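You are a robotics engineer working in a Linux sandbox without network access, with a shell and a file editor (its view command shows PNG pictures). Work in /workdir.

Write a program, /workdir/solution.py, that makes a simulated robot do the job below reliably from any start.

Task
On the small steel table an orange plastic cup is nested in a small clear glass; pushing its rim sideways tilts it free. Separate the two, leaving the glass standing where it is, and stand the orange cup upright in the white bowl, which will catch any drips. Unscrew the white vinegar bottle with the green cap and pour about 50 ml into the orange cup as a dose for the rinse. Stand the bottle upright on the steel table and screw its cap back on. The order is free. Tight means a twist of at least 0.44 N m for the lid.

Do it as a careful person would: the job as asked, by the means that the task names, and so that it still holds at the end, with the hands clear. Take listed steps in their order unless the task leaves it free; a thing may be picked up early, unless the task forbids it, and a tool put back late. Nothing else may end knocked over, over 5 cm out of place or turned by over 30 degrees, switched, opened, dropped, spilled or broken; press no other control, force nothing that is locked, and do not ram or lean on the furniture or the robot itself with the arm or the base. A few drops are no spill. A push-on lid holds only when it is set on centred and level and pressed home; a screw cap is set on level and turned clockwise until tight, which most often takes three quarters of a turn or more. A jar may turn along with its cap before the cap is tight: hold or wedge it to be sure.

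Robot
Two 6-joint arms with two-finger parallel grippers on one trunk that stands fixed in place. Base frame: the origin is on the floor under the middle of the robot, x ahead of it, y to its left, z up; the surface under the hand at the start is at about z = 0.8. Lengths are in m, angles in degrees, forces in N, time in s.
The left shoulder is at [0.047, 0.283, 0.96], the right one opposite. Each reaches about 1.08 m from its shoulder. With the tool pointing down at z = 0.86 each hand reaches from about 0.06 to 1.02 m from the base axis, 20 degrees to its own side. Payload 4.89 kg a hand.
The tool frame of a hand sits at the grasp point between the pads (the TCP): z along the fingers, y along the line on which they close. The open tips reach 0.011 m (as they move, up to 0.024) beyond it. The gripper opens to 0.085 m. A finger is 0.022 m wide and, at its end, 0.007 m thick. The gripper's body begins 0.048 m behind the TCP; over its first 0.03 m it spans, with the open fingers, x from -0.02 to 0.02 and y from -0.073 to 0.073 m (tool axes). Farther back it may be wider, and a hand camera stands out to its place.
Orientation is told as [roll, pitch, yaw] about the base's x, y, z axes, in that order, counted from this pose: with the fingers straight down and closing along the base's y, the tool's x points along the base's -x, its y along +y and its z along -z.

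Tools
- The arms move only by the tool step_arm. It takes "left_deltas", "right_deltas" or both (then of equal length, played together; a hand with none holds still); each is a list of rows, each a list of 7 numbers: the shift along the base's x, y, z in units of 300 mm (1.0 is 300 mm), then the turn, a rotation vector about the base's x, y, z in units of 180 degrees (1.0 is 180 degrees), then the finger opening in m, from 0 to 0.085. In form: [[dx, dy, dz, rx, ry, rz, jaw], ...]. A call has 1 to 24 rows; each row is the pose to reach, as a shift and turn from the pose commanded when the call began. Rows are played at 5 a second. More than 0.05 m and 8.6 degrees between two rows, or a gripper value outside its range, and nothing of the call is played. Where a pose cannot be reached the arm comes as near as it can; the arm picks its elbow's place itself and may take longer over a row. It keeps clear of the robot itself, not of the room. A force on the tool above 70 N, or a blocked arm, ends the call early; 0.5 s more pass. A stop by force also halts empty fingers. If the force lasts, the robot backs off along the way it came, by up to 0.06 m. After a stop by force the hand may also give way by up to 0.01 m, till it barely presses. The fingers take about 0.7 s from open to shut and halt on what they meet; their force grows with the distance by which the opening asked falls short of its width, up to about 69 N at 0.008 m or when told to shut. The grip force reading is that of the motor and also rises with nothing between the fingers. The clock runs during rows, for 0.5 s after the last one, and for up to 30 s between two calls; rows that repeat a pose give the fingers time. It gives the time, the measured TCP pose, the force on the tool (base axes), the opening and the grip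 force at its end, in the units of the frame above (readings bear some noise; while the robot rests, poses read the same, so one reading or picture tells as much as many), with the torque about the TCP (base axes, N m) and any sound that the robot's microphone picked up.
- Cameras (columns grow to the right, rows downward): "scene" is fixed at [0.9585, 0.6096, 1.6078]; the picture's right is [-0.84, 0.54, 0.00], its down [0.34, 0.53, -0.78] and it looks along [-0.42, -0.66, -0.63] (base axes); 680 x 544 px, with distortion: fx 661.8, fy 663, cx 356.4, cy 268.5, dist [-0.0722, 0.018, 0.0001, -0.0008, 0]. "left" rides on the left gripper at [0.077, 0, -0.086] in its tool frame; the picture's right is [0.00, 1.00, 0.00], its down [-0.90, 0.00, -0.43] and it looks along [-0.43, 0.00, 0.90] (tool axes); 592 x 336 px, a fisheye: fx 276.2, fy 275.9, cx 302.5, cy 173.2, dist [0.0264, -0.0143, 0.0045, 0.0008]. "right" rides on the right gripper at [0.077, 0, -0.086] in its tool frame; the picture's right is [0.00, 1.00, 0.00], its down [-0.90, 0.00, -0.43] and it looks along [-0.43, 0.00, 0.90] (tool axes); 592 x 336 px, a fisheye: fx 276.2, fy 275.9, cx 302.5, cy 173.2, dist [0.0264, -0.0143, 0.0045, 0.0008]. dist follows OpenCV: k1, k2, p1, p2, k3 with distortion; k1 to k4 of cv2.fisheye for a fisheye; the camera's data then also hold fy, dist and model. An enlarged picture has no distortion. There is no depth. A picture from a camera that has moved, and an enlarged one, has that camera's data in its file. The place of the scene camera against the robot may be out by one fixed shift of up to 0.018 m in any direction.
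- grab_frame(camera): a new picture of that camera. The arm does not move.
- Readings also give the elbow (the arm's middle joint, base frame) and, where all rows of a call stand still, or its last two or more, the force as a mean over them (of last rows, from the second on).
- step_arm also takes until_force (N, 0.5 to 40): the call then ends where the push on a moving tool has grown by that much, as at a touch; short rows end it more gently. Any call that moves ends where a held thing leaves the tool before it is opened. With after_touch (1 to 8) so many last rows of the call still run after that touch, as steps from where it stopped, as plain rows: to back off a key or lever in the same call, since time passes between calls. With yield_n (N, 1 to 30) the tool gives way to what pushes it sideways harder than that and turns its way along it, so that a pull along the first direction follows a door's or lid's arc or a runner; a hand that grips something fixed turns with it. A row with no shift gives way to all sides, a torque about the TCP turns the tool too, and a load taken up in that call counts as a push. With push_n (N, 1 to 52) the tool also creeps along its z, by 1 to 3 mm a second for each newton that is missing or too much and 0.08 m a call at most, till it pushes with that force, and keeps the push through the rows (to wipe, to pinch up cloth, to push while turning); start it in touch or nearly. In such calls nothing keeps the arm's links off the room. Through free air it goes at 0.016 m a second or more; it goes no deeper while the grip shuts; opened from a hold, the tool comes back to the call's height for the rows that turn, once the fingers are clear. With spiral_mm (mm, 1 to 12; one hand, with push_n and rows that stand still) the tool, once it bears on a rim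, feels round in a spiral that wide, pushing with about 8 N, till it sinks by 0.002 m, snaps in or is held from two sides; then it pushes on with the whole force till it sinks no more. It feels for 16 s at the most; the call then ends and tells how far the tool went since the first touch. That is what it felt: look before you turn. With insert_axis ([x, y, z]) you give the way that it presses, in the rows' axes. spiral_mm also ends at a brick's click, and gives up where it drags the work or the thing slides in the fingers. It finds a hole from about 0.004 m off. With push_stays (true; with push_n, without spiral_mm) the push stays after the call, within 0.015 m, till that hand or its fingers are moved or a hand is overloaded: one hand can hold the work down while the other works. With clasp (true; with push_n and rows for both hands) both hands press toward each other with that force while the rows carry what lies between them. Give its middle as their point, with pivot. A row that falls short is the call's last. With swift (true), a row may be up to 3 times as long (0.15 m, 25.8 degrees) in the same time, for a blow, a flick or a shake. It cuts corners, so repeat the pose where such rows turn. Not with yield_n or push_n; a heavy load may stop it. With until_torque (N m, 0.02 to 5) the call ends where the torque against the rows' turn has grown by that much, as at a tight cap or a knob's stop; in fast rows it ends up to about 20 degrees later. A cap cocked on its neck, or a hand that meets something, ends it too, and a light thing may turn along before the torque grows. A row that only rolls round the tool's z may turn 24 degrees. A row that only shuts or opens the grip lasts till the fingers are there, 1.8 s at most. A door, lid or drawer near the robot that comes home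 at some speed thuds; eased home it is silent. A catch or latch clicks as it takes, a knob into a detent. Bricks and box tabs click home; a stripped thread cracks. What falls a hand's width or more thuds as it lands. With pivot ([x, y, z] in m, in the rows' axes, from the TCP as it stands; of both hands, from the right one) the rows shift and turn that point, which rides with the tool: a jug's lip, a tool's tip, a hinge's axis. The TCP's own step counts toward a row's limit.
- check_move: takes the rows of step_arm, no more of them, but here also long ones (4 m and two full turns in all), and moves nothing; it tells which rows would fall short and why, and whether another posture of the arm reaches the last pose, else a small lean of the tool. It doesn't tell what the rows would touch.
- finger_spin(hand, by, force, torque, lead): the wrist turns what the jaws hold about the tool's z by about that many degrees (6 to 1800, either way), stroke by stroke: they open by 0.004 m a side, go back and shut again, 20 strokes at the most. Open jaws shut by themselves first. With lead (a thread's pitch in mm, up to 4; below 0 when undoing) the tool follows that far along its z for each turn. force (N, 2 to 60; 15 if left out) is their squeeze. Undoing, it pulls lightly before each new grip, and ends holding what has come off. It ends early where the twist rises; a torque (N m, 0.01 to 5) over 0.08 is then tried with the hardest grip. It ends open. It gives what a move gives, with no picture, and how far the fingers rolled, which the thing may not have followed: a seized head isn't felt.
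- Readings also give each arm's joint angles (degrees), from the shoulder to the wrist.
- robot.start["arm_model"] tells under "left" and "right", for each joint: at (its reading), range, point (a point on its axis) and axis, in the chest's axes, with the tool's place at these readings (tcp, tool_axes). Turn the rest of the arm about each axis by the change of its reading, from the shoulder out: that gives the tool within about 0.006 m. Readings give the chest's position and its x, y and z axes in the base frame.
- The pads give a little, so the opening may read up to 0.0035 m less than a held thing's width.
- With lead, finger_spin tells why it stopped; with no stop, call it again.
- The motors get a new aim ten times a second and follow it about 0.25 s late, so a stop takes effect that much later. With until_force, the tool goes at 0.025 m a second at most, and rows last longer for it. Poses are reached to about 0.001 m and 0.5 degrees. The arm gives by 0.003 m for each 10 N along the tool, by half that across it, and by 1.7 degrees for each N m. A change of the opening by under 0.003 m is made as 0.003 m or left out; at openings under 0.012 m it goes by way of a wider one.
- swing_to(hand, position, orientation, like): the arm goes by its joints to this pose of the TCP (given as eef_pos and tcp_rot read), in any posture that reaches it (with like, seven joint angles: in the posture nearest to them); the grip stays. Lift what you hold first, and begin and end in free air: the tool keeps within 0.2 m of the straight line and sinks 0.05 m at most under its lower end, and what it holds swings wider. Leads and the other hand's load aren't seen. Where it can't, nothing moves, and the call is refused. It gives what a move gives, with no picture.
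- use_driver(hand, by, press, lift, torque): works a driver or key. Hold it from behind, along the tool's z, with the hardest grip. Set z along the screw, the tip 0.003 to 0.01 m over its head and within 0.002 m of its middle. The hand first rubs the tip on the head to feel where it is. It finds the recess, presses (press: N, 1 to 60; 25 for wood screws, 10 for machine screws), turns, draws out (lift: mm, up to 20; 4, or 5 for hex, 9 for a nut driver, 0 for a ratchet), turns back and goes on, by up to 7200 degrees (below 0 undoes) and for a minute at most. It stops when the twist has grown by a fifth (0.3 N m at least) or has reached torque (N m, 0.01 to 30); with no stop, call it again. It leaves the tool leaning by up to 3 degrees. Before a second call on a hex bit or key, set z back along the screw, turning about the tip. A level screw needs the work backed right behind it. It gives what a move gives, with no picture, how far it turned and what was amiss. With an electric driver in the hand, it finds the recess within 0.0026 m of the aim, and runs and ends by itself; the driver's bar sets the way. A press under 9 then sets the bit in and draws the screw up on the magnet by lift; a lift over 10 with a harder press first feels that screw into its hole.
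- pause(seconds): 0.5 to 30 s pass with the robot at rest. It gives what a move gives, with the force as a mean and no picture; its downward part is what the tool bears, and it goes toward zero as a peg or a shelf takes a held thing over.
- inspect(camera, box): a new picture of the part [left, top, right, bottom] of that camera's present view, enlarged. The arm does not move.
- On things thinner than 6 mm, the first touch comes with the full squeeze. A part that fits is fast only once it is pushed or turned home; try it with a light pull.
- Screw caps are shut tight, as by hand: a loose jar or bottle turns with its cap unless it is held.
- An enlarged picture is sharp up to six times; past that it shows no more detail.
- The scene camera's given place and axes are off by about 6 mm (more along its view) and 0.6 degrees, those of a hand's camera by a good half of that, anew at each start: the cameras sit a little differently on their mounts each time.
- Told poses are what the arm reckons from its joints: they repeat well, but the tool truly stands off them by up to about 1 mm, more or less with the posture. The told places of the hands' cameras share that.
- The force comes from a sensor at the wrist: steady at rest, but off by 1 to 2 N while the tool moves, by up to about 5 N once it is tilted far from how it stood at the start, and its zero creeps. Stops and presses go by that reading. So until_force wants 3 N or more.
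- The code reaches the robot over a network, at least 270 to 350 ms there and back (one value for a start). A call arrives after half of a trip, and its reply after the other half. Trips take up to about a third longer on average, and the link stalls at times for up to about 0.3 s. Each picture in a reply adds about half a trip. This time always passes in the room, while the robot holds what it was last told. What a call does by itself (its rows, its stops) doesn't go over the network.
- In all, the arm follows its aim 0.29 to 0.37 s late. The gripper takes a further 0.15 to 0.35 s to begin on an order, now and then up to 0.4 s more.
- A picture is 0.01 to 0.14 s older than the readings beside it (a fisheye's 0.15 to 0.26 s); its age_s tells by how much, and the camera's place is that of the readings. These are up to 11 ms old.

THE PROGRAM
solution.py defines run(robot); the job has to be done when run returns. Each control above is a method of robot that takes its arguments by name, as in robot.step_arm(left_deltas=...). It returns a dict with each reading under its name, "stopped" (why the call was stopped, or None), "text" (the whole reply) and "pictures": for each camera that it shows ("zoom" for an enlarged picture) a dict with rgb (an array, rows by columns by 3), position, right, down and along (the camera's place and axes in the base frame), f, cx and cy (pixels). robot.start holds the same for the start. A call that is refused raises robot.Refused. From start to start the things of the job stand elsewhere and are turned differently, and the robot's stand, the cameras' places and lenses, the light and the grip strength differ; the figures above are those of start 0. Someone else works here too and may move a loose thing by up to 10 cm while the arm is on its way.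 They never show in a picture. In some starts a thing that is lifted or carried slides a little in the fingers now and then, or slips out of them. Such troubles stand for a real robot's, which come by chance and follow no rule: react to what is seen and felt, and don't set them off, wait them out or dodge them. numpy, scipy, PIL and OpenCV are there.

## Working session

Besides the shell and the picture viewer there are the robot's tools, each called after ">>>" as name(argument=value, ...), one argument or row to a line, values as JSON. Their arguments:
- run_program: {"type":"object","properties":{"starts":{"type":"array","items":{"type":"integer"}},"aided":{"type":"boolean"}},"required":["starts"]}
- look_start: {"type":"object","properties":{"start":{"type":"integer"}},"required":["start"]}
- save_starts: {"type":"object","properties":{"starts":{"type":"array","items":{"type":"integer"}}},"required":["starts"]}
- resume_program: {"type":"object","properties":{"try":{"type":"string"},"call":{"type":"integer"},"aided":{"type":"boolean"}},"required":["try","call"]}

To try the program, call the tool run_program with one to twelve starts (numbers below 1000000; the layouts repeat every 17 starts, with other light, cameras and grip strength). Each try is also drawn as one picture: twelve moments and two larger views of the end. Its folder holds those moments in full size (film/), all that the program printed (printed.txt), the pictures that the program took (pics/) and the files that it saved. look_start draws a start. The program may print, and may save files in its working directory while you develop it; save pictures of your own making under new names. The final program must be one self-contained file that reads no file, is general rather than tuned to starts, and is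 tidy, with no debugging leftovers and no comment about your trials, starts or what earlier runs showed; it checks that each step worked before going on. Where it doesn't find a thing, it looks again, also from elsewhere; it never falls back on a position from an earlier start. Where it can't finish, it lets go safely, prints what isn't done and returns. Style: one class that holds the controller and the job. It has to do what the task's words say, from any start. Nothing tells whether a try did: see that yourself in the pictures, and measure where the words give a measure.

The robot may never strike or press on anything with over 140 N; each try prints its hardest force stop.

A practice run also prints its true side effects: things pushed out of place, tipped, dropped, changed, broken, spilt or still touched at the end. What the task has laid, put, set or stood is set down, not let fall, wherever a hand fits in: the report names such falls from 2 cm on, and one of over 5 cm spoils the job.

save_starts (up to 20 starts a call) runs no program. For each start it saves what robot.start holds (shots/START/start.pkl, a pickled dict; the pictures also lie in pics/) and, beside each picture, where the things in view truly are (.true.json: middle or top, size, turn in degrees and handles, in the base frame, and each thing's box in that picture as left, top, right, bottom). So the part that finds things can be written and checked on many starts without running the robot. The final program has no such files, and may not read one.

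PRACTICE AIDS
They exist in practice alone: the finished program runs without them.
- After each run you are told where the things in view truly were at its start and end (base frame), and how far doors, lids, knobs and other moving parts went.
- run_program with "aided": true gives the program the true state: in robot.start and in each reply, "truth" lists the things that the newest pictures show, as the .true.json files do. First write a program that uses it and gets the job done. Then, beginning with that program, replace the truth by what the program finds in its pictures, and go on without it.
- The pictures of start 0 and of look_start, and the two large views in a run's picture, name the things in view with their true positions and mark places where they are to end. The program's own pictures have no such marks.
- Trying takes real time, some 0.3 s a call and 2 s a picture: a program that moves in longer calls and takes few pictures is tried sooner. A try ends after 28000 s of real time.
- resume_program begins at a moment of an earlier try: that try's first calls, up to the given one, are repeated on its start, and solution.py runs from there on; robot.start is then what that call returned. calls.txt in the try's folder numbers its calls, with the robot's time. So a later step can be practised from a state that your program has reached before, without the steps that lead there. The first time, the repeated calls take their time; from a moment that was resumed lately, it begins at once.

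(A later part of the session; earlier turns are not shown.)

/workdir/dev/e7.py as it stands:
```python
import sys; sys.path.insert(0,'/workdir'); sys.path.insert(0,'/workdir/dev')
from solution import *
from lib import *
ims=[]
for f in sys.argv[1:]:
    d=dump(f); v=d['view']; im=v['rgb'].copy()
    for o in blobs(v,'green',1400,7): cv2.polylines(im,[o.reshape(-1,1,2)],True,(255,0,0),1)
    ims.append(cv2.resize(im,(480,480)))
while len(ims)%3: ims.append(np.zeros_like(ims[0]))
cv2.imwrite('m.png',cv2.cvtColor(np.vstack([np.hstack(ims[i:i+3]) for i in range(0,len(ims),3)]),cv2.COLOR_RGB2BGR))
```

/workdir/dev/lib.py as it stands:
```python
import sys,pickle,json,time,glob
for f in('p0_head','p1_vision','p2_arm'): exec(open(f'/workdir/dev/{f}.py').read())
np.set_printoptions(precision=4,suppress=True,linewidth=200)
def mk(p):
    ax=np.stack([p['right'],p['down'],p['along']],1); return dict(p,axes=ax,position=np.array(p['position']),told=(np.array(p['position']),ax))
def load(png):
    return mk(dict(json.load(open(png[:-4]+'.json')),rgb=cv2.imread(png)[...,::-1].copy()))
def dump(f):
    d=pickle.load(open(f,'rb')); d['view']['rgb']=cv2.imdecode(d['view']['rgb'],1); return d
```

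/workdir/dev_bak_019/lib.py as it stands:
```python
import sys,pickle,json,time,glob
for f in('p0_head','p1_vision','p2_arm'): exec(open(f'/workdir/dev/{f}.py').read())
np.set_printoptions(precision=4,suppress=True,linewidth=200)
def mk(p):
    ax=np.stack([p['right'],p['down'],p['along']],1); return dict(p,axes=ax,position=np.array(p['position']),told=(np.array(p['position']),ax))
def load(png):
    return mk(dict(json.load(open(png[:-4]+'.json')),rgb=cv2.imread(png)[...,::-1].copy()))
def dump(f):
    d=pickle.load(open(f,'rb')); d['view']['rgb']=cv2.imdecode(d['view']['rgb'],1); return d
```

```bash
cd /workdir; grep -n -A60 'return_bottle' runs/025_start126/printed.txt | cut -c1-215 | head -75
```

```text
145:[201 319 r1293] return_bottle
146-[206 333 r1397]    hold bottle [ 0.6 -0.   2.6] w 0.0652 [-109.2    0.5  -10.4] [0.99  0.004 0.139] tilt 0.4 err [ 1.9 -0.8 -0.2] true tilt 13 true in tool [-5.8  0.4  2.2]
147-[208 337 r1425]    hold bottle [ 0.2 -0.  -2.4] w 0.0652 [-107.9    0.5  -12.7] [0.986 0.004 0.166] tilt 0.4 err [ 1.5 -2.   0.3] true tilt 14 true in tool [-5.2 -0.1  2.3]
148-[210 343 r1445]    stop: stopped in row 13 (left hand): the force on the tool changed by as much as was asked; the commanded  | heard: None
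149-[216 354 r1493]    hold bottle None w 0.0628 [-109.1    0.7    9.3] [ 0.996 -0.003 -0.085] tilt 0.0 err [-19.6  11.2   0. ] true tilt 0 true in tool [-3.6  0.3 22.9]
150-[216 354 r1493] !! shove cap cap [-41.  47.]
151-[216 354 r1493] fetch_cap
152-[216 354 r1493]  let_go left
153-[221 368 r1536]  locate right cap
154-[223 372 r1556]     see cap right 0.02 none
155-[224 372 r1559]     see cap right None [ 0.6666 -0.0949  0.811 ] sc 0.74 dz -10.3 err [-2.4  0.1]
156-[226 376 r1570]     see cap right 0.02 [ 0.6672 -0.0949  0.811 ] sc 0.98 dz -2.1 err [-1.8  0.1]
157-[228 378 r1581]    see cap right 0.02 [ 0.6672 -0.0952  0.811 ] sc 0.64 dz -1.7 err [-1.8 -0.2]
158-[230 381 r1592]    see cap right 0.02 [ 0.6672 -0.0954  0.811 ] sc 0.60 dz -1.9 err [-1.8 -0.4]
159-[232 385 r1607]    see cap right 0.02 none
160-[233 385 r1610]    see cap right None [ 0.6673 -0.0954  0.811 ] sc 0.55 dz -2.9 err [-1.7 -0.4]
161-[236 390 r1630]    hold cap [-0.  0.  0.] w 0.0352 [-0.2  0.  12.7] [-0.002 -0.01  -1.   ] tilt 0.0 err [-1.8 -0.8 -0.3] true tilt 0 true in tool [-2.2 -0.2 12.4]
162-[236 390 r1630] take_bottle
163-[237 390 r1634]    see cup scene None [0.665 0.109 0.874] sc 0.78 dz 0.0 err [-2.  1.]
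164-[237 390 r1635]  calibrate right
165-[243 409 r1684]    see bottle right 0.02 none
166-[244 409 r1686]    see bottle right None none
167-[246 409 r1690]    see cup scene None [0.665 0.109 0.874] sc 0.81 dz 0.0 err [-2.  1.]
168-[246 409 r1692]  calibrate right
169-[250 421 r1709]    see bottle right 0.02 none
170-[251 421 r1711]    see bottle right None none
171-[253 421 r1715]    see cup scene None [0.665 0.109 0.874] sc 0.80 dz 0.0 err [-2.  1.]
172-[253 421 r1717]  calibrate right
173-[257 432 r1735]    see bottle right 0.02 none
174-[258 432 r1737]    see bottle right None none
175-[260 432 r1742]    see cup scene None [0.665 0.109 0.874] sc 0.80 dz 0.0 err [-2.  1.]
176-[260 432 r1743]  calibrate right
177-[264 444 r1760]    see bottle right 0.02 none
178-[265 444 r1763]    see bottle right None none
179-[266 444 r1765]  !! raised RuntimeError('the fingers did not get round the bottle')
180-take bottle: the fingers did not get round the bottle
181-[266 444 r1765] !! recover
182-[268 448 r1771]   see cup scene None [0.665 0.109 0.874] sc 0.79 dz 0.0 err [-2.  1.]
183-[269 448 r1774] !! after {'bottle': ([0.514, -0.123, 0.904], 0, 269), 'cup': ([0.667, 0.108, 0.839], 0, 269), 'cap': ([0.496, -0.112, 1.057], 0, 269)}
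184-[269 448 r1774] take_bottle
185-[270 448 r1776]    see cup scene None [0.665 0.109 0.874] sc 0.79 dz 0.0 err [-2.  1.]
186-[270 448 r1777]  calibrate right
187-[274 459 r1795]    see bottle right 0.02 none
188-[275 459 r1798]    see bottle right None none
189-[277 459 r1802]    see cup scene None [0.665 0.109 0.874] sc 0.80 dz 0.0 err [-2.  1.]
190-[277 459 r1803]  calibrate right
191-[281 470 r1824]    see bottle right 0.02 none
192-[282 470 r1827]    see bottle right None none
193-[284 470 r1833]    see cup scene None [0.665 0.109 0.874] sc 0.81 dz 0.0 err [-2.  1.]
194-[284 470 r1834]  calibrate right
195-[288 481 r1853]    see bottle right 0.02 none
196-[289 481 r1855]    see bottle right None none
197-[291 481 r1860]    see cup scene None [0.665 0.109 0.874] sc 0.81 dz 0.0 err [-2.  1.]
198-[291 481 r1861]  calibrate right
199-[295 493 r1884]    see bottle right 0.02 none
200-[296 493 r1887]    see bottle right None none
201-[297 493 r1890]  !! raised RuntimeError('the fingers did not get round the bottle')
202-take bottle: the fingers did not get round the bottle
203-[297 493 r1890] !! recover
204-[299 497 r1897]   see cup scene None [0.665 0.109 0.874] sc 0.81 dz 0.0 err [-2.  1.]
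205-[300 497 r1901] !! after {'bottle': ([0.514, -0.123, 0.904], 0, 300), 'cup': ([0.667, 0.108, 0.839], 0, 300), 'cap': ([0.496, -0.112, 1.058], 0, 300)}
```

```bash
cd /workdir && grep -n 'hold bottle' runs/025_start126/printed.txt | cut -c1-215 | head -16; ls runs/025_start126/d*_bottle.pkl | tr '\n' ' '
```

```text
89:[100 216 r516]     hold bottle [ 0.  0. -0.] w 0.0652 [-109.3    0.5   10. ] [ 0.996  0.004 -0.089] tilt 0.0 err [-1.8  0.1 -0.1] true tilt 0 true in tool [-5.5  0.1  2.4]
92:[103 219 r525]     hold bottle [-2.1 -0.  15.3] w 0.0652 [-109.3    0.5   10. ] [ 0.996  0.004 -0.089] tilt 0.0 err [-1.9  0.1  0.2] true tilt 0 true in tool [-5.8  0.   2.5]
93:[105 224 r535]     hold bottle [ 2.2 -0.   8.8] w 0.0652 [-111.7    0.5   -4.1] [0.998 0.004 0.07 ] tilt 0.2 err [ 1.  -0.5 -2.7] true tilt 9 true in tool [-5.2  0.6  2.3]
95:[110 235 r556]    hold bottle [-1.1 -0.  -2.3] w 0.0652 [-107.5    0.5  -12.2] [0.987 0.004 0.161] tilt 44.2 err [ 2.9 -0.3  0.5] true tilt 41 true in tool [-5.6  0.5  1.8]
97:[113 238 r564]    hold bottle [ 0.4 -0.   1.6] w 0.0652 [-109.2    0.5  -10.4] [0.99  0.004 0.139] tilt 50.3 err [ 1.8 -1.7 -0.2] true tilt 47 true in tool [-5.3 -0.1  2. ]
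101:[120 244 r580]    hold bottle [ 0.5 -0.   2.8] w 0.0652 [-109.2    0.5  -10.4] [0.99  0.004 0.139] tilt 59.1 err [ 1.1 -2.  -0.4] true tilt 55 true in tool [-4.8  0.   2.6]
105:[127 250 r597]    hold bottle [-0.2 -0.   4.5] w 0.0652 [-109.2    0.5  -10.4] [0.99  0.004 0.139] tilt 66.7 err [ 1.3 -1.5  0.3] true tilt 63 true in tool [-5.5 -0.3  2.6]
109:[134 256 r613]    hold bottle [-0.3 -0.   5.7] w 0.0652 [-109.2    0.5  -10.4] [0.99  0.004 0.139] tilt 73.0 err [ 1.8 -1.   0.1] true tilt 69 true in tool [-6.   0.1  2.1]
113:[141 262 r630]    hold bottle [-0.9 -0.   7.1] w 0.0652 [-109.2    0.5  -10.4] [0.99  0.004 0.139] tilt 77.8 err [ 1.6 -1.   0.7] true tilt 74 true in tool [-6.2 -0.4  2.5]
117:[148 268 r647]    hold bottle [-0.7 -0.   7.1] w 0.0652 [-109.2    0.5  -10.4] [0.99  0.004 0.139] tilt 82.3 err [ 1.8 -1.4 -0.1] true tilt 78 true in tool [-5.6  0.2  2.1]
121:[155 274 r666]    hold bottle [-0.7 -0.   6.2] w 0.0652 [-109.2    0.5  -10.4] [0.99  0.004 0.139] tilt 86.3 err [ 1.5 -1.2  0.7] true tilt 82 true in tool [-5.8 -0.4  2.6]
125:[162 280 r703]    hold bottle [-1.  -0.   6.9] w 0.0652 [-109.2    0.5  -10.4] [0.99  0.004 0.139] tilt 90.4 err [ 2.1 -1.2 -0.4] true tilt 86 true in tool [-5.9  0.4  1.7]
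146:[206 333 r1397]    hold bottle [ 0.6 -0.   2.6] w 0.0652 [-109.2    0.5  -10.4] [0.99  0.004 0.139] tilt 0.4 err [ 1.9 -0.8 -0.2] true tilt 13 true in tool [-5.8  0.4  2.2]
147:[208 337 r1425]    hold bottle [ 0.2 -0.  -2.4] w 0.0652 [-107.9    0.5  -12.7] [0.986 0.004 0.166] tilt 0.4 err [ 1.5 -2.   0.3] true tilt 14 true in tool [-5.2 -0.1  2.3]
149:[216 354 r1493]    hold bottle None w 0.0628 [-109.1    0.7    9.3] [ 0.996 -0.003 -0.085] tilt 0.0 err [-19.6  11.2   0. ] true tilt 0 true in tool [-3.6  0.3 22.9]
runs/025_start126/d100_bottle.pkl runs/025_start126/d103_bottle.pkl runs/025_start126/d105_bottle.pkl runs/025_start126/d110_bottle.pkl runs/025_start126/d113_bottle.pkl runs/025_start126/d120_bottle.pkl runs/025_start126/d127_bottle.pkl runs/025_start126/d134_bottle.pkl runs/025_start126/d141_bottle.pkl runs/025_start126/d148_bottle.pkl runs/025_start126/d155_bottle.pkl runs/025_start126/d162_bottle.pkl runs/025_start126/d206_bottle.pkl runs/025_start126/d208_bottle.pkl runs/025_start126/d216_bottle.pkl 
```

```bash
cd /workdir && sed -i "s/1400,7/1400,3/" dev/e7.py && python dev/e7.py runs/025_start126/d{100,103,105,110,208,216}_bottle.pkl
```

```text
(no output)
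```

View /workdir/m.png

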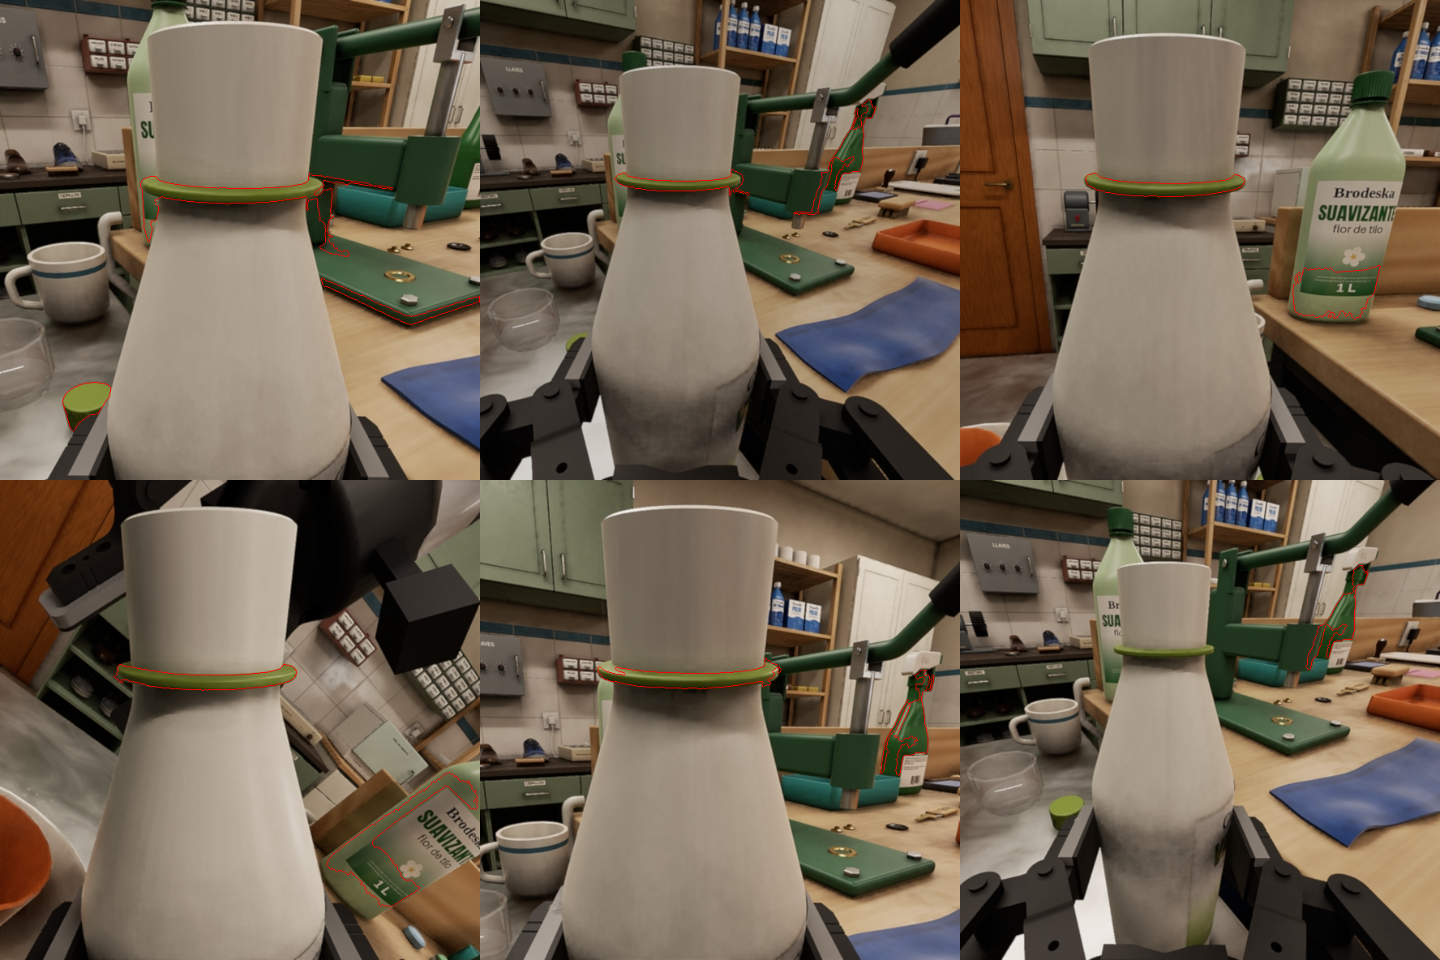

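```bash
cd /workdir && python - <<'E'
import glob,pickle,numpy as np
from scipy.spatial.transform import Rotation
out=[]
for run in sorted(glob.glob('runs/0[12]*_start*')):
    worst=0;zs=[]
    for f in sorted(glob.glob(run+'/d*_bottle.pkl')):
        try: d=pickle.load(open(f,'rb')); p,R=d['pose']; t=d['truth']['bottle']
        except Exception: continue
        if t is None or t.get('n',0)<d['n']-1: continue
        o,a=d['held']; dip=5 if abs(a[2])<0.16 or '126' in run else 12
        a0=np.array([np.cos(np.radians(dip)),0,-np.sin(np.radians(dip))])
        nom=np.degrees(np.arccos(np.clip((R@a0)[2],-1,1))); 
        if abs(nom-t['tilt'])>worst: worst=abs(nom-t['tilt']); at=(round(nom),f[-15:-11])
        zs.append(((np.array(t['centre'])-p)@R)[2]*1000)
    if zs: out.append((round(worst,1),at,round(np.ptp(zs),1),run[5:]))
out.sort(reverse=True); print(len(out)); [print(o) for o in out[:10]]
print(sorted(out,key=lambda o:-o[2])[:6])
E
```

```text
72
(np.float64(3.6), (0, 'd180'), np.float64(0.8), '020_start100')
(np.float64(2.8), (0, 'd171'), np.float64(1.6), '021_start113')
(np.float64(2.8), (0, 'd108'), np.float64(2.4), '020_start106')
(np.float64(2.5), (1, 'd223'), np.float64(10.8), '021_start110')
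(np.float64(2.2), (1, 'd184'), np.float64(3.2), '023_start110')
(np.float64(1.9), (3, 'd175'), np.float64(3.1), '023_start112')
(np.float64(1.8), (3, 'd191'), np.float64(3.4), '023_start124')
(np.float64(1.8), (3, 'd180'), np.float64(3.1), '021_start111')
(np.float64(1.8), (3, 'd162'), np.float64(7.9), '021_start112')
(np.float64(1.8), (0, 'd080'), np.float64(3.3), '020_start108')
[(np.float64(0.7), (56, 'd120'), np.float64(21.2), '025_start126'), (np.float64(2.5), (1, 'd223'), np.float64(10.8), '021_start110'), (np.float64(1.8), (3, 'd162'), np.float64(7.9), '021_start112'), (np.float64(0.7), (1, 'd139'), np.float64(6.7), '021_start118'), (np.float64(1.7), (3, 'd183'), np.float64(5.5), '023_start117'), (np.float64(1.6), (3, 'd301'), np.float64(5.1), '024_start125')]
```

```bash
cd /workdir && cat build.sh && wc -l dev/p*.py && cat dev/p0_head.py && cat dev/p1_vision.py
```

```text
#!/bin/bash
cd /workdir; cat dev/p0_head.py dev/p1_vision.py dev/p2_arm.py dev/p3_ctl.py dev/p4_job.py "$@" > solution.py; python3 -c "import ast;ast.parse(open('solution.py').read())"; wc -l solution.py
    71 dev/p0_head.py
   210 dev/p1_vision.py
   273 dev/p2_arm.py
   490 dev/p3_ctl.py
   778 dev/p4_job.py
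    94 dev/p9_log.py
   126 dev/p9_shove.py
    12 dev/prof.py
  2054 total
"""Dose about 50 ml of vinegar into the orange cup, which is stood in the white bowl, and cap the bottle again.

Lengths are in m and angles in degrees, in the robot's base frame. A pose is a pair (position, rotation matrix).
"""
import itertools
from collections import Counter

import cv2
import numpy as np
from scipy.optimize import least_squares
from scipy.spatial.transform import Rotation

UP = np.array([0.0, 0.0, 1.0])
TOOL_DOWN = np.diag([-1.0, 1.0, -1.0])
MIRROR = np.diag([1.0, -1.0, 1.0])
HANDS = ('left', 'right')
OTHER = dict(left='right', right='left')
HOLDER, HELPER = HANDS                # the hand for the bottle, and the one for its cap
OPEN = 0.085
ABOVE_FINGERS = [106, 0, 486, 240]    # this part of a hand camera's view, enlarged, is better exposed than the whole

STAND_CUP = 'stand the orange cup in the bowl'
POUR = 'pour the dose'
CLOSE_BOTTLE = 'stand the bottle up and screw its cap tight'

TABLE_Z = 0.8
TABLE_HALF = np.array([0.34, 0.19])

# Round things are stacks of rings: (height over the thing's reference point, radius).
CUP = ((0.0, 0.0313), (-0.070, 0.0235))                            # from the middle of the rim
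CAP = ((0.011, 0.0178), (0.0098, 0.018), (-0.011, 0.018))          # from the middle of the cap
COLLAR = ((0.0008, 0.0179), (-0.0008, 0.0179))                     # the green ring that stays on the neck
CAP_ON_BOTTLE = CAP + ((-0.0152, 0.0179),)
CUP_HEIGHT = 0.070
CUP_RADIUS = 0.0305
NESTED_RIM_Z = TABLE_Z + 0.078
STOOD_RIM_Z = TABLE_Z + 0.074
CUP_RIM_Z = dict(glass=NESTED_RIM_Z, bowl=STOOD_RIM_Z, table=TABLE_Z + CUP_HEIGHT)   # by what the cup stands in or on
BOWL_RIM = (TABLE_Z + 0.053, 0.063)                                # height and radius
GLASS_RIM = (TABLE_Z + 0.050, 0.033)
MUG_RIM = (TABLE_Z + 0.075, 0.0355)
CAP_Z = TABLE_Z + 0.200
SEATED_CAP_Z = TABLE_Z + 0.204
LAID_CAP_Z = TABLE_Z + 0.011
GRIP_HEIGHT = 0.110
COLLAR_HEIGHT = 0.185
MOUTH_HEIGHT = 0.208
MOUTH_RADIUS = 0.014


def unit(v):
    return v / np.linalg.norm(v)


def heading(azimuth):
    a = np.radians(azimuth)
    return np.array([np.cos(a), np.sin(a), 0.0])


def turn(axis, angle):
    return Rotation.from_rotvec(unit(np.asarray(axis, float)) * np.radians(angle)).as_matrix()


def at_height(p, z):
    return np.array([p[0], p[1], z])


def apart(a, b):
    """Distance of two places, seen from above."""
    return float(np.hypot(a[0] - b[0], a[1] - b[1]))


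# ---------------------------------------------------------------- pictures

def project(view, points):
    """Pixels of base-frame points in a picture; points behind the camera land far outside it."""
    x, y, z = np.moveaxis((points - view['position']) @ view['axes'], -1, 0)
    k = view.get('dist')
    if view.get('model') == 'fisheye':
        r = np.maximum(np.hypot(x, y), 1e-9)
        a = np.minimum(np.arctan2(r, z), 1.5)
        scale = a * (1 + k[0] * a ** 2 + k[1] * a ** 4 + k[2] * a ** 6 + k[3] * a ** 8) / r
        u, v = x * scale, y * scale
    else:
        u, v = x / np.maximum(z, 1e-6), y / np.maximum(z, 1e-6)
        if view.get('model') == 'radial':
            r2 = np.minimum(u * u + v * v, 2.0)
            scale = 1 + k[0] * r2 + k[1] * r2 ** 2 + k[4] * r2 ** 3
            u, v = (u * scale + 2 * k[2] * u * v + k[3] * (r2 + 2 * u * u),
                    v * scale + k[2] * (r2 + 2 * v * v) + 2 * k[3] * u * v)
    return np.stack([view['cx'] + view['f'] * u, view['cy'] + view.get('fy', view['f']) * v], -1)


def sight_line(view, pixel):
    """Unit direction in which a pixel looks."""
    lens = np.array([[view['f'], 0, view['cx']], [0, view.get('fy', view['f']), view['cy']], [0, 0, 1]])
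    spot = np.array([[pixel]], float)
    if view.get('model') == 'fisheye':
        flat = cv2.fisheye.undistortPoints(spot, lens, np.asarray(view['dist'], float))
    else:
        flat = cv2.undistortPoints(spot, lens, np.asarray(view.get('dist', np.zeros(5)), float))
    return unit(view['axes'] @ np.append(flat[0, 0], 1.0))


def onto_level(view, point, z):
    """Where the line from the camera through a point meets the height z."""
    way = point - view['position']
    return view['position'] + way * (z - view['position'][2]) / way[2]


def corrected(view, error):
    """The picture with its camera's told place and axes put right by (shift, turn) in the camera's axes."""
    position, axes = view['told']
    return dict(view, position=position + axes @ error[:3], axes=axes @ Rotation.from_rotvec(error[3:]).as_matrix())


def resample(view, image, points):
    """Values of an image at a grid of base-frame points, and which of them lie in the picture."""
    uv = np.clip(project(view, points), -1e4, 1e4).astype(np.float32)
    rows, columns = image.shape[:2]
    inside = (uv[..., 0] > 1) & (uv[..., 0] < columns - 2) & (uv[..., 1] > 1) & (uv[..., 1] < rows - 2)
    return cv2.remap(image, uv[..., 0], uv[..., 1], cv2.INTER_LINEAR, borderMode=cv2.BORDER_REPLICATE), inside


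def level_grid(centre, half, step, z):
    x, y = (c + np.arange(-round(h / step), round(h / step) + 1) * step for c, h in zip(centre[:2], half))
    return np.stack([*np.meshgrid(x, y, indexing='ij'), np.full((len(x), len(y)), z)], -1)


def colour_mask(view, colour):
    smooth = cv2.GaussianBlur(view['rgb'], (0, 0), 0.7 if 'model' in view else 1.2)
    hue, saturation, value = cv2.split(cv2.cvtColor(smooth, cv2.COLOR_RGB2HSV))
    if colour == 'orange':
        mask = ((hue < 14) | (hue > 175)) & (saturation > 140) | (hue < 27) & (saturation > 150)
        return (mask & (value > 35)).astype(np.uint8)
    return ((hue > 28) & (hue < 54) & (saturation > 80) & (value > 24)).astype(np.uint8)


def blobs(view, colour, least=25, thinnest=1):
    """Outlines of the patches of one colour, as arrays of pixels."""
    brush = cv2.getStructuringElement(cv2.MORPH_ELLIPSE, (thinnest, thinnest))
    mask = cv2.morphologyEx(colour_mask(view, colour), cv2.MORPH_OPEN, brush)
    outlines, _ = cv2.findContours(mask, cv2.RETR_EXTERNAL, cv2.CHAIN_APPROX_NONE)
    return [outline[:, 0] for outline in outlines if cv2.contourArea(outline) >= least]


def ring_points(rings, centre, axis=UP, count=48):
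    first = unit(np.cross(axis, [0.6, 0.8, 0.0] if abs(axis[2]) > 0.5 else UP))
    angles = np.linspace(0, 2 * np.pi, count, endpoint=False)[:, None]
    circle = np.cos(angles) * first + np.sin(angles) * np.cross(axis, first)
    return np.concatenate([centre + height * axis + radius * circle for height, radius in rings])


def fit_outline(view, outline, rings, centre, axis=UP, hinge=None):
    """Fit the silhouette of a round thing to the outline of a patch.

    The thing's place is free, and so is its turn about hinge if that is given. Returns its reference point,
    its axis and the share of its silhouette that the outline bears out.
    """
    rows, columns = view['rgb'].shape[:2]
    hull = cv2.convexHull(outline)
    outline = outline[::max(1, len(outline) // 400)]
    edge = np.array([p for p in outline.astype(float)
                     if cv2.pointPolygonTest(hull, (p[0], p[1]), True) < 2.5
                     and 1 < p[0] < columns - 2 and 1 < p[1] < rows - 2])
    if len(edge) < 12:
        return centre, axis, 0.0
    angles = np.linspace(0, 2 * np.pi, 120, endpoint=False)
    normals = np.stack([np.cos(angles), np.sin(angles)])
    reach = edge @ normals + 0.5
    pixel = np.linalg.norm(centre - view['position']) / view['f']

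    def placed(x):
        return centre + x[:3] * 0.01, axis if hinge is None else turn(hinge, x[3] * 10) @ axis

    def gaps(x):
        return reach - (project(view, ring_points(rings, *placed(x))) @ normals).max(0)

    def misfit(x):
        return np.append(gaps(x).max(1), x * 0.002 / pixel * 0.05)

    x = np.zeros(3 if hinge is None else 4)
    fine = max(0.0003 / pixel, 0.6)
    for scale in (8 * fine, 3 * fine, fine):
        x = least_squares(misfit, x, loss='cauchy', f_scale=scale, diff_step=None, max_nfev=25).x
    borne = (np.abs(gaps(x).max(0)) < 2 * fine).mean()
    return (*placed(x), float(borne))


def collar_middle(view, outline):
    """Middle of the collar, seen from the side: the lines of sight to its two ends tell where and how far it is."""
    a, b = (sight_line(view, (end, outline[np.abs(outline[:, 0] - end) <= 3, 1].mean()))
            for end in (outline[:, 0].min() - 0.5, outline[:, 0].max() + 0.5))
    return view['position'] + unit(a + b) * 2 * COLLAR[0][1] / np.linalg.norm(a - b)


def find_coloured(view, colour, rings, z, accept):
    """The best upright match of a coloured round thing whose reference point is at the height z, or None.

    accept(place) tells where the thing may be. Gives its place, and its place as told by its size alone.
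    """
    best = None
    middle = np.mean([height for height, _ in rings])
    girth = 2 * max(radius for _, radius in rings)
    for outline in blobs(view, colour):
        spot, size = cv2.minEnclosingCircle(outline)
        way = sight_line(view, spot)
        if way[2] > -0.1:
            continue
        guess = onto_level(view, view['position'] + way, z + middle) - middle * UP
        distance = np.linalg.norm(guess - view['position'])
        if not (0.5 < 2 * size * distance / view['f'] / girth < 2.4 and accept(guess)):
            continue
        free, _, borne = fit_outline(view, outline, rings, guess)
        place = onto_level(view, free + middle * UP, z + middle) - middle * UP
        off_size = np.linalg.norm(place - free) / distance
        score = borne - 2 * off_size
        if borne > 0.45 and off_size < 0.16 and accept(place) and (best is None or score > best['score']):
            best = dict(place=place, free=free, score=score, view=view)
    return best


def rim_scores(view, grid, radius, orange=True):
    """For each point of a level grid, how well the picture shows a round edge of that radius about it.

    The edges of orange things count only with orange.
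    """
    step = grid[1, 0, 0] - grid[0, 0, 0]
    per_step = step * view['f'] / np.linalg.norm(grid.mean((0, 1)) - view['position'])
    grey = cv2.cvtColor(view['rgb'], cv2.COLOR_RGB2GRAY).astype(np.float32)
    flat, inside = resample(view, cv2.GaussianBlur(grey, (0, 0), max(0.5, 0.5 * per_step)), grid)
    along_x, along_y = cv2.Scharr(flat, cv2.CV_32F, 0, 1) / 32, cv2.Scharr(flat, cv2.CV_32F, 1, 0) / 32
    weight = inside / (along_x ** 2 + along_y ** 2 + 3.0 ** 2)
    if not orange:
        weight *= cv2.dilate(resample(view, colour_mask(view, 'orange'), grid)[0], np.ones((7, 7))) == 0
    span = int(radius / step) + 4
    x, y = np.mgrid[-span:span + 1, -span:span + 1] * step
    band = np.exp(-0.5 * ((np.hypot(x, y) - radius) / max(0.7 * step, 0.001)) ** 2)
    band /= band.sum()
    twice = 2 * np.arctan2(y, x)
    parts = (((along_x ** 2 - along_y ** 2) * weight, np.cos(twice)), (2 * along_x * along_y * weight, np.sin(twice)))
    return sum(cv2.filter2D(field.astype(np.float32), -1, (band * wave).astype(np.float32),
                            borderType=cv2.BORDER_CONSTANT) for field, wave in parts)


def mouth_scores(view, grid, radius):
    """For each point of a level grid, how far it looks like the middle of the cup's mouth: orange, with none beyond."""
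    step = grid[1, 0, 0] - grid[0, 0, 0]
    flat, inside = resample(view, colour_mask(view, 'orange').astype(np.float32), grid)
    span = int((radius + 0.012) / step)
    x, y = np.mgrid[-span:span + 1, -span:span + 1] * step

    def share(part):
        return cv2.filter2D(flat * inside, -1, (part / part.sum()).astype(np.float32), borderType=cv2.BORDER_CONSTANT)

    within = share(np.hypot(x, y) < radius - 0.003)
    away = unit((peak(within, grid)[0] - view['position'])[:2])
    beyond = (np.abs(np.hypot(x, y) - radius - 0.007) < 0.005) & (x * away[0] + y * away[1] > 0.4 * radius)
    return within - share(beyond)


def peak(scores, grid):
    index = np.unravel_index(np.argmax(scores), scores.shape)
    return grid[index].copy(), float(scores[index])


def find_table(views):
    """Middle of the steel top: the rectangle of its size that is colourless inside and coloured or dark outside."""
    step = 0.005
    grid = level_grid((0.6, 0.0), (0.65, 0.6), step, TABLE_Z)
    steel = 0.0
    for view in views:
        rgb, inside = resample(view, view['rgb'].astype(np.float32), grid)
        top, low = rgb.max(-1), rgb.min(-1)
        steel = steel + inside * np.where(top > 50, np.clip((0.2 - (top - low) / (top + 1)) / 0.08, -1, 1), -0.3)
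    beyond = np.abs(level_grid((0, 0), TABLE_HALF + 0.04, step, 0)[..., :2]) - TABLE_HALF
    outside = beyond.max(-1)
    kernel = np.where(outside > 0, -1.0, np.where(outside > -0.04, 1.0, 0.2))
    scores = cv2.filter2D(steel.astype(np.float32), -1, kernel.astype(np.float32), borderType=cv2.BORDER_CONSTANT)
    return peak(scores, grid)[0]
```

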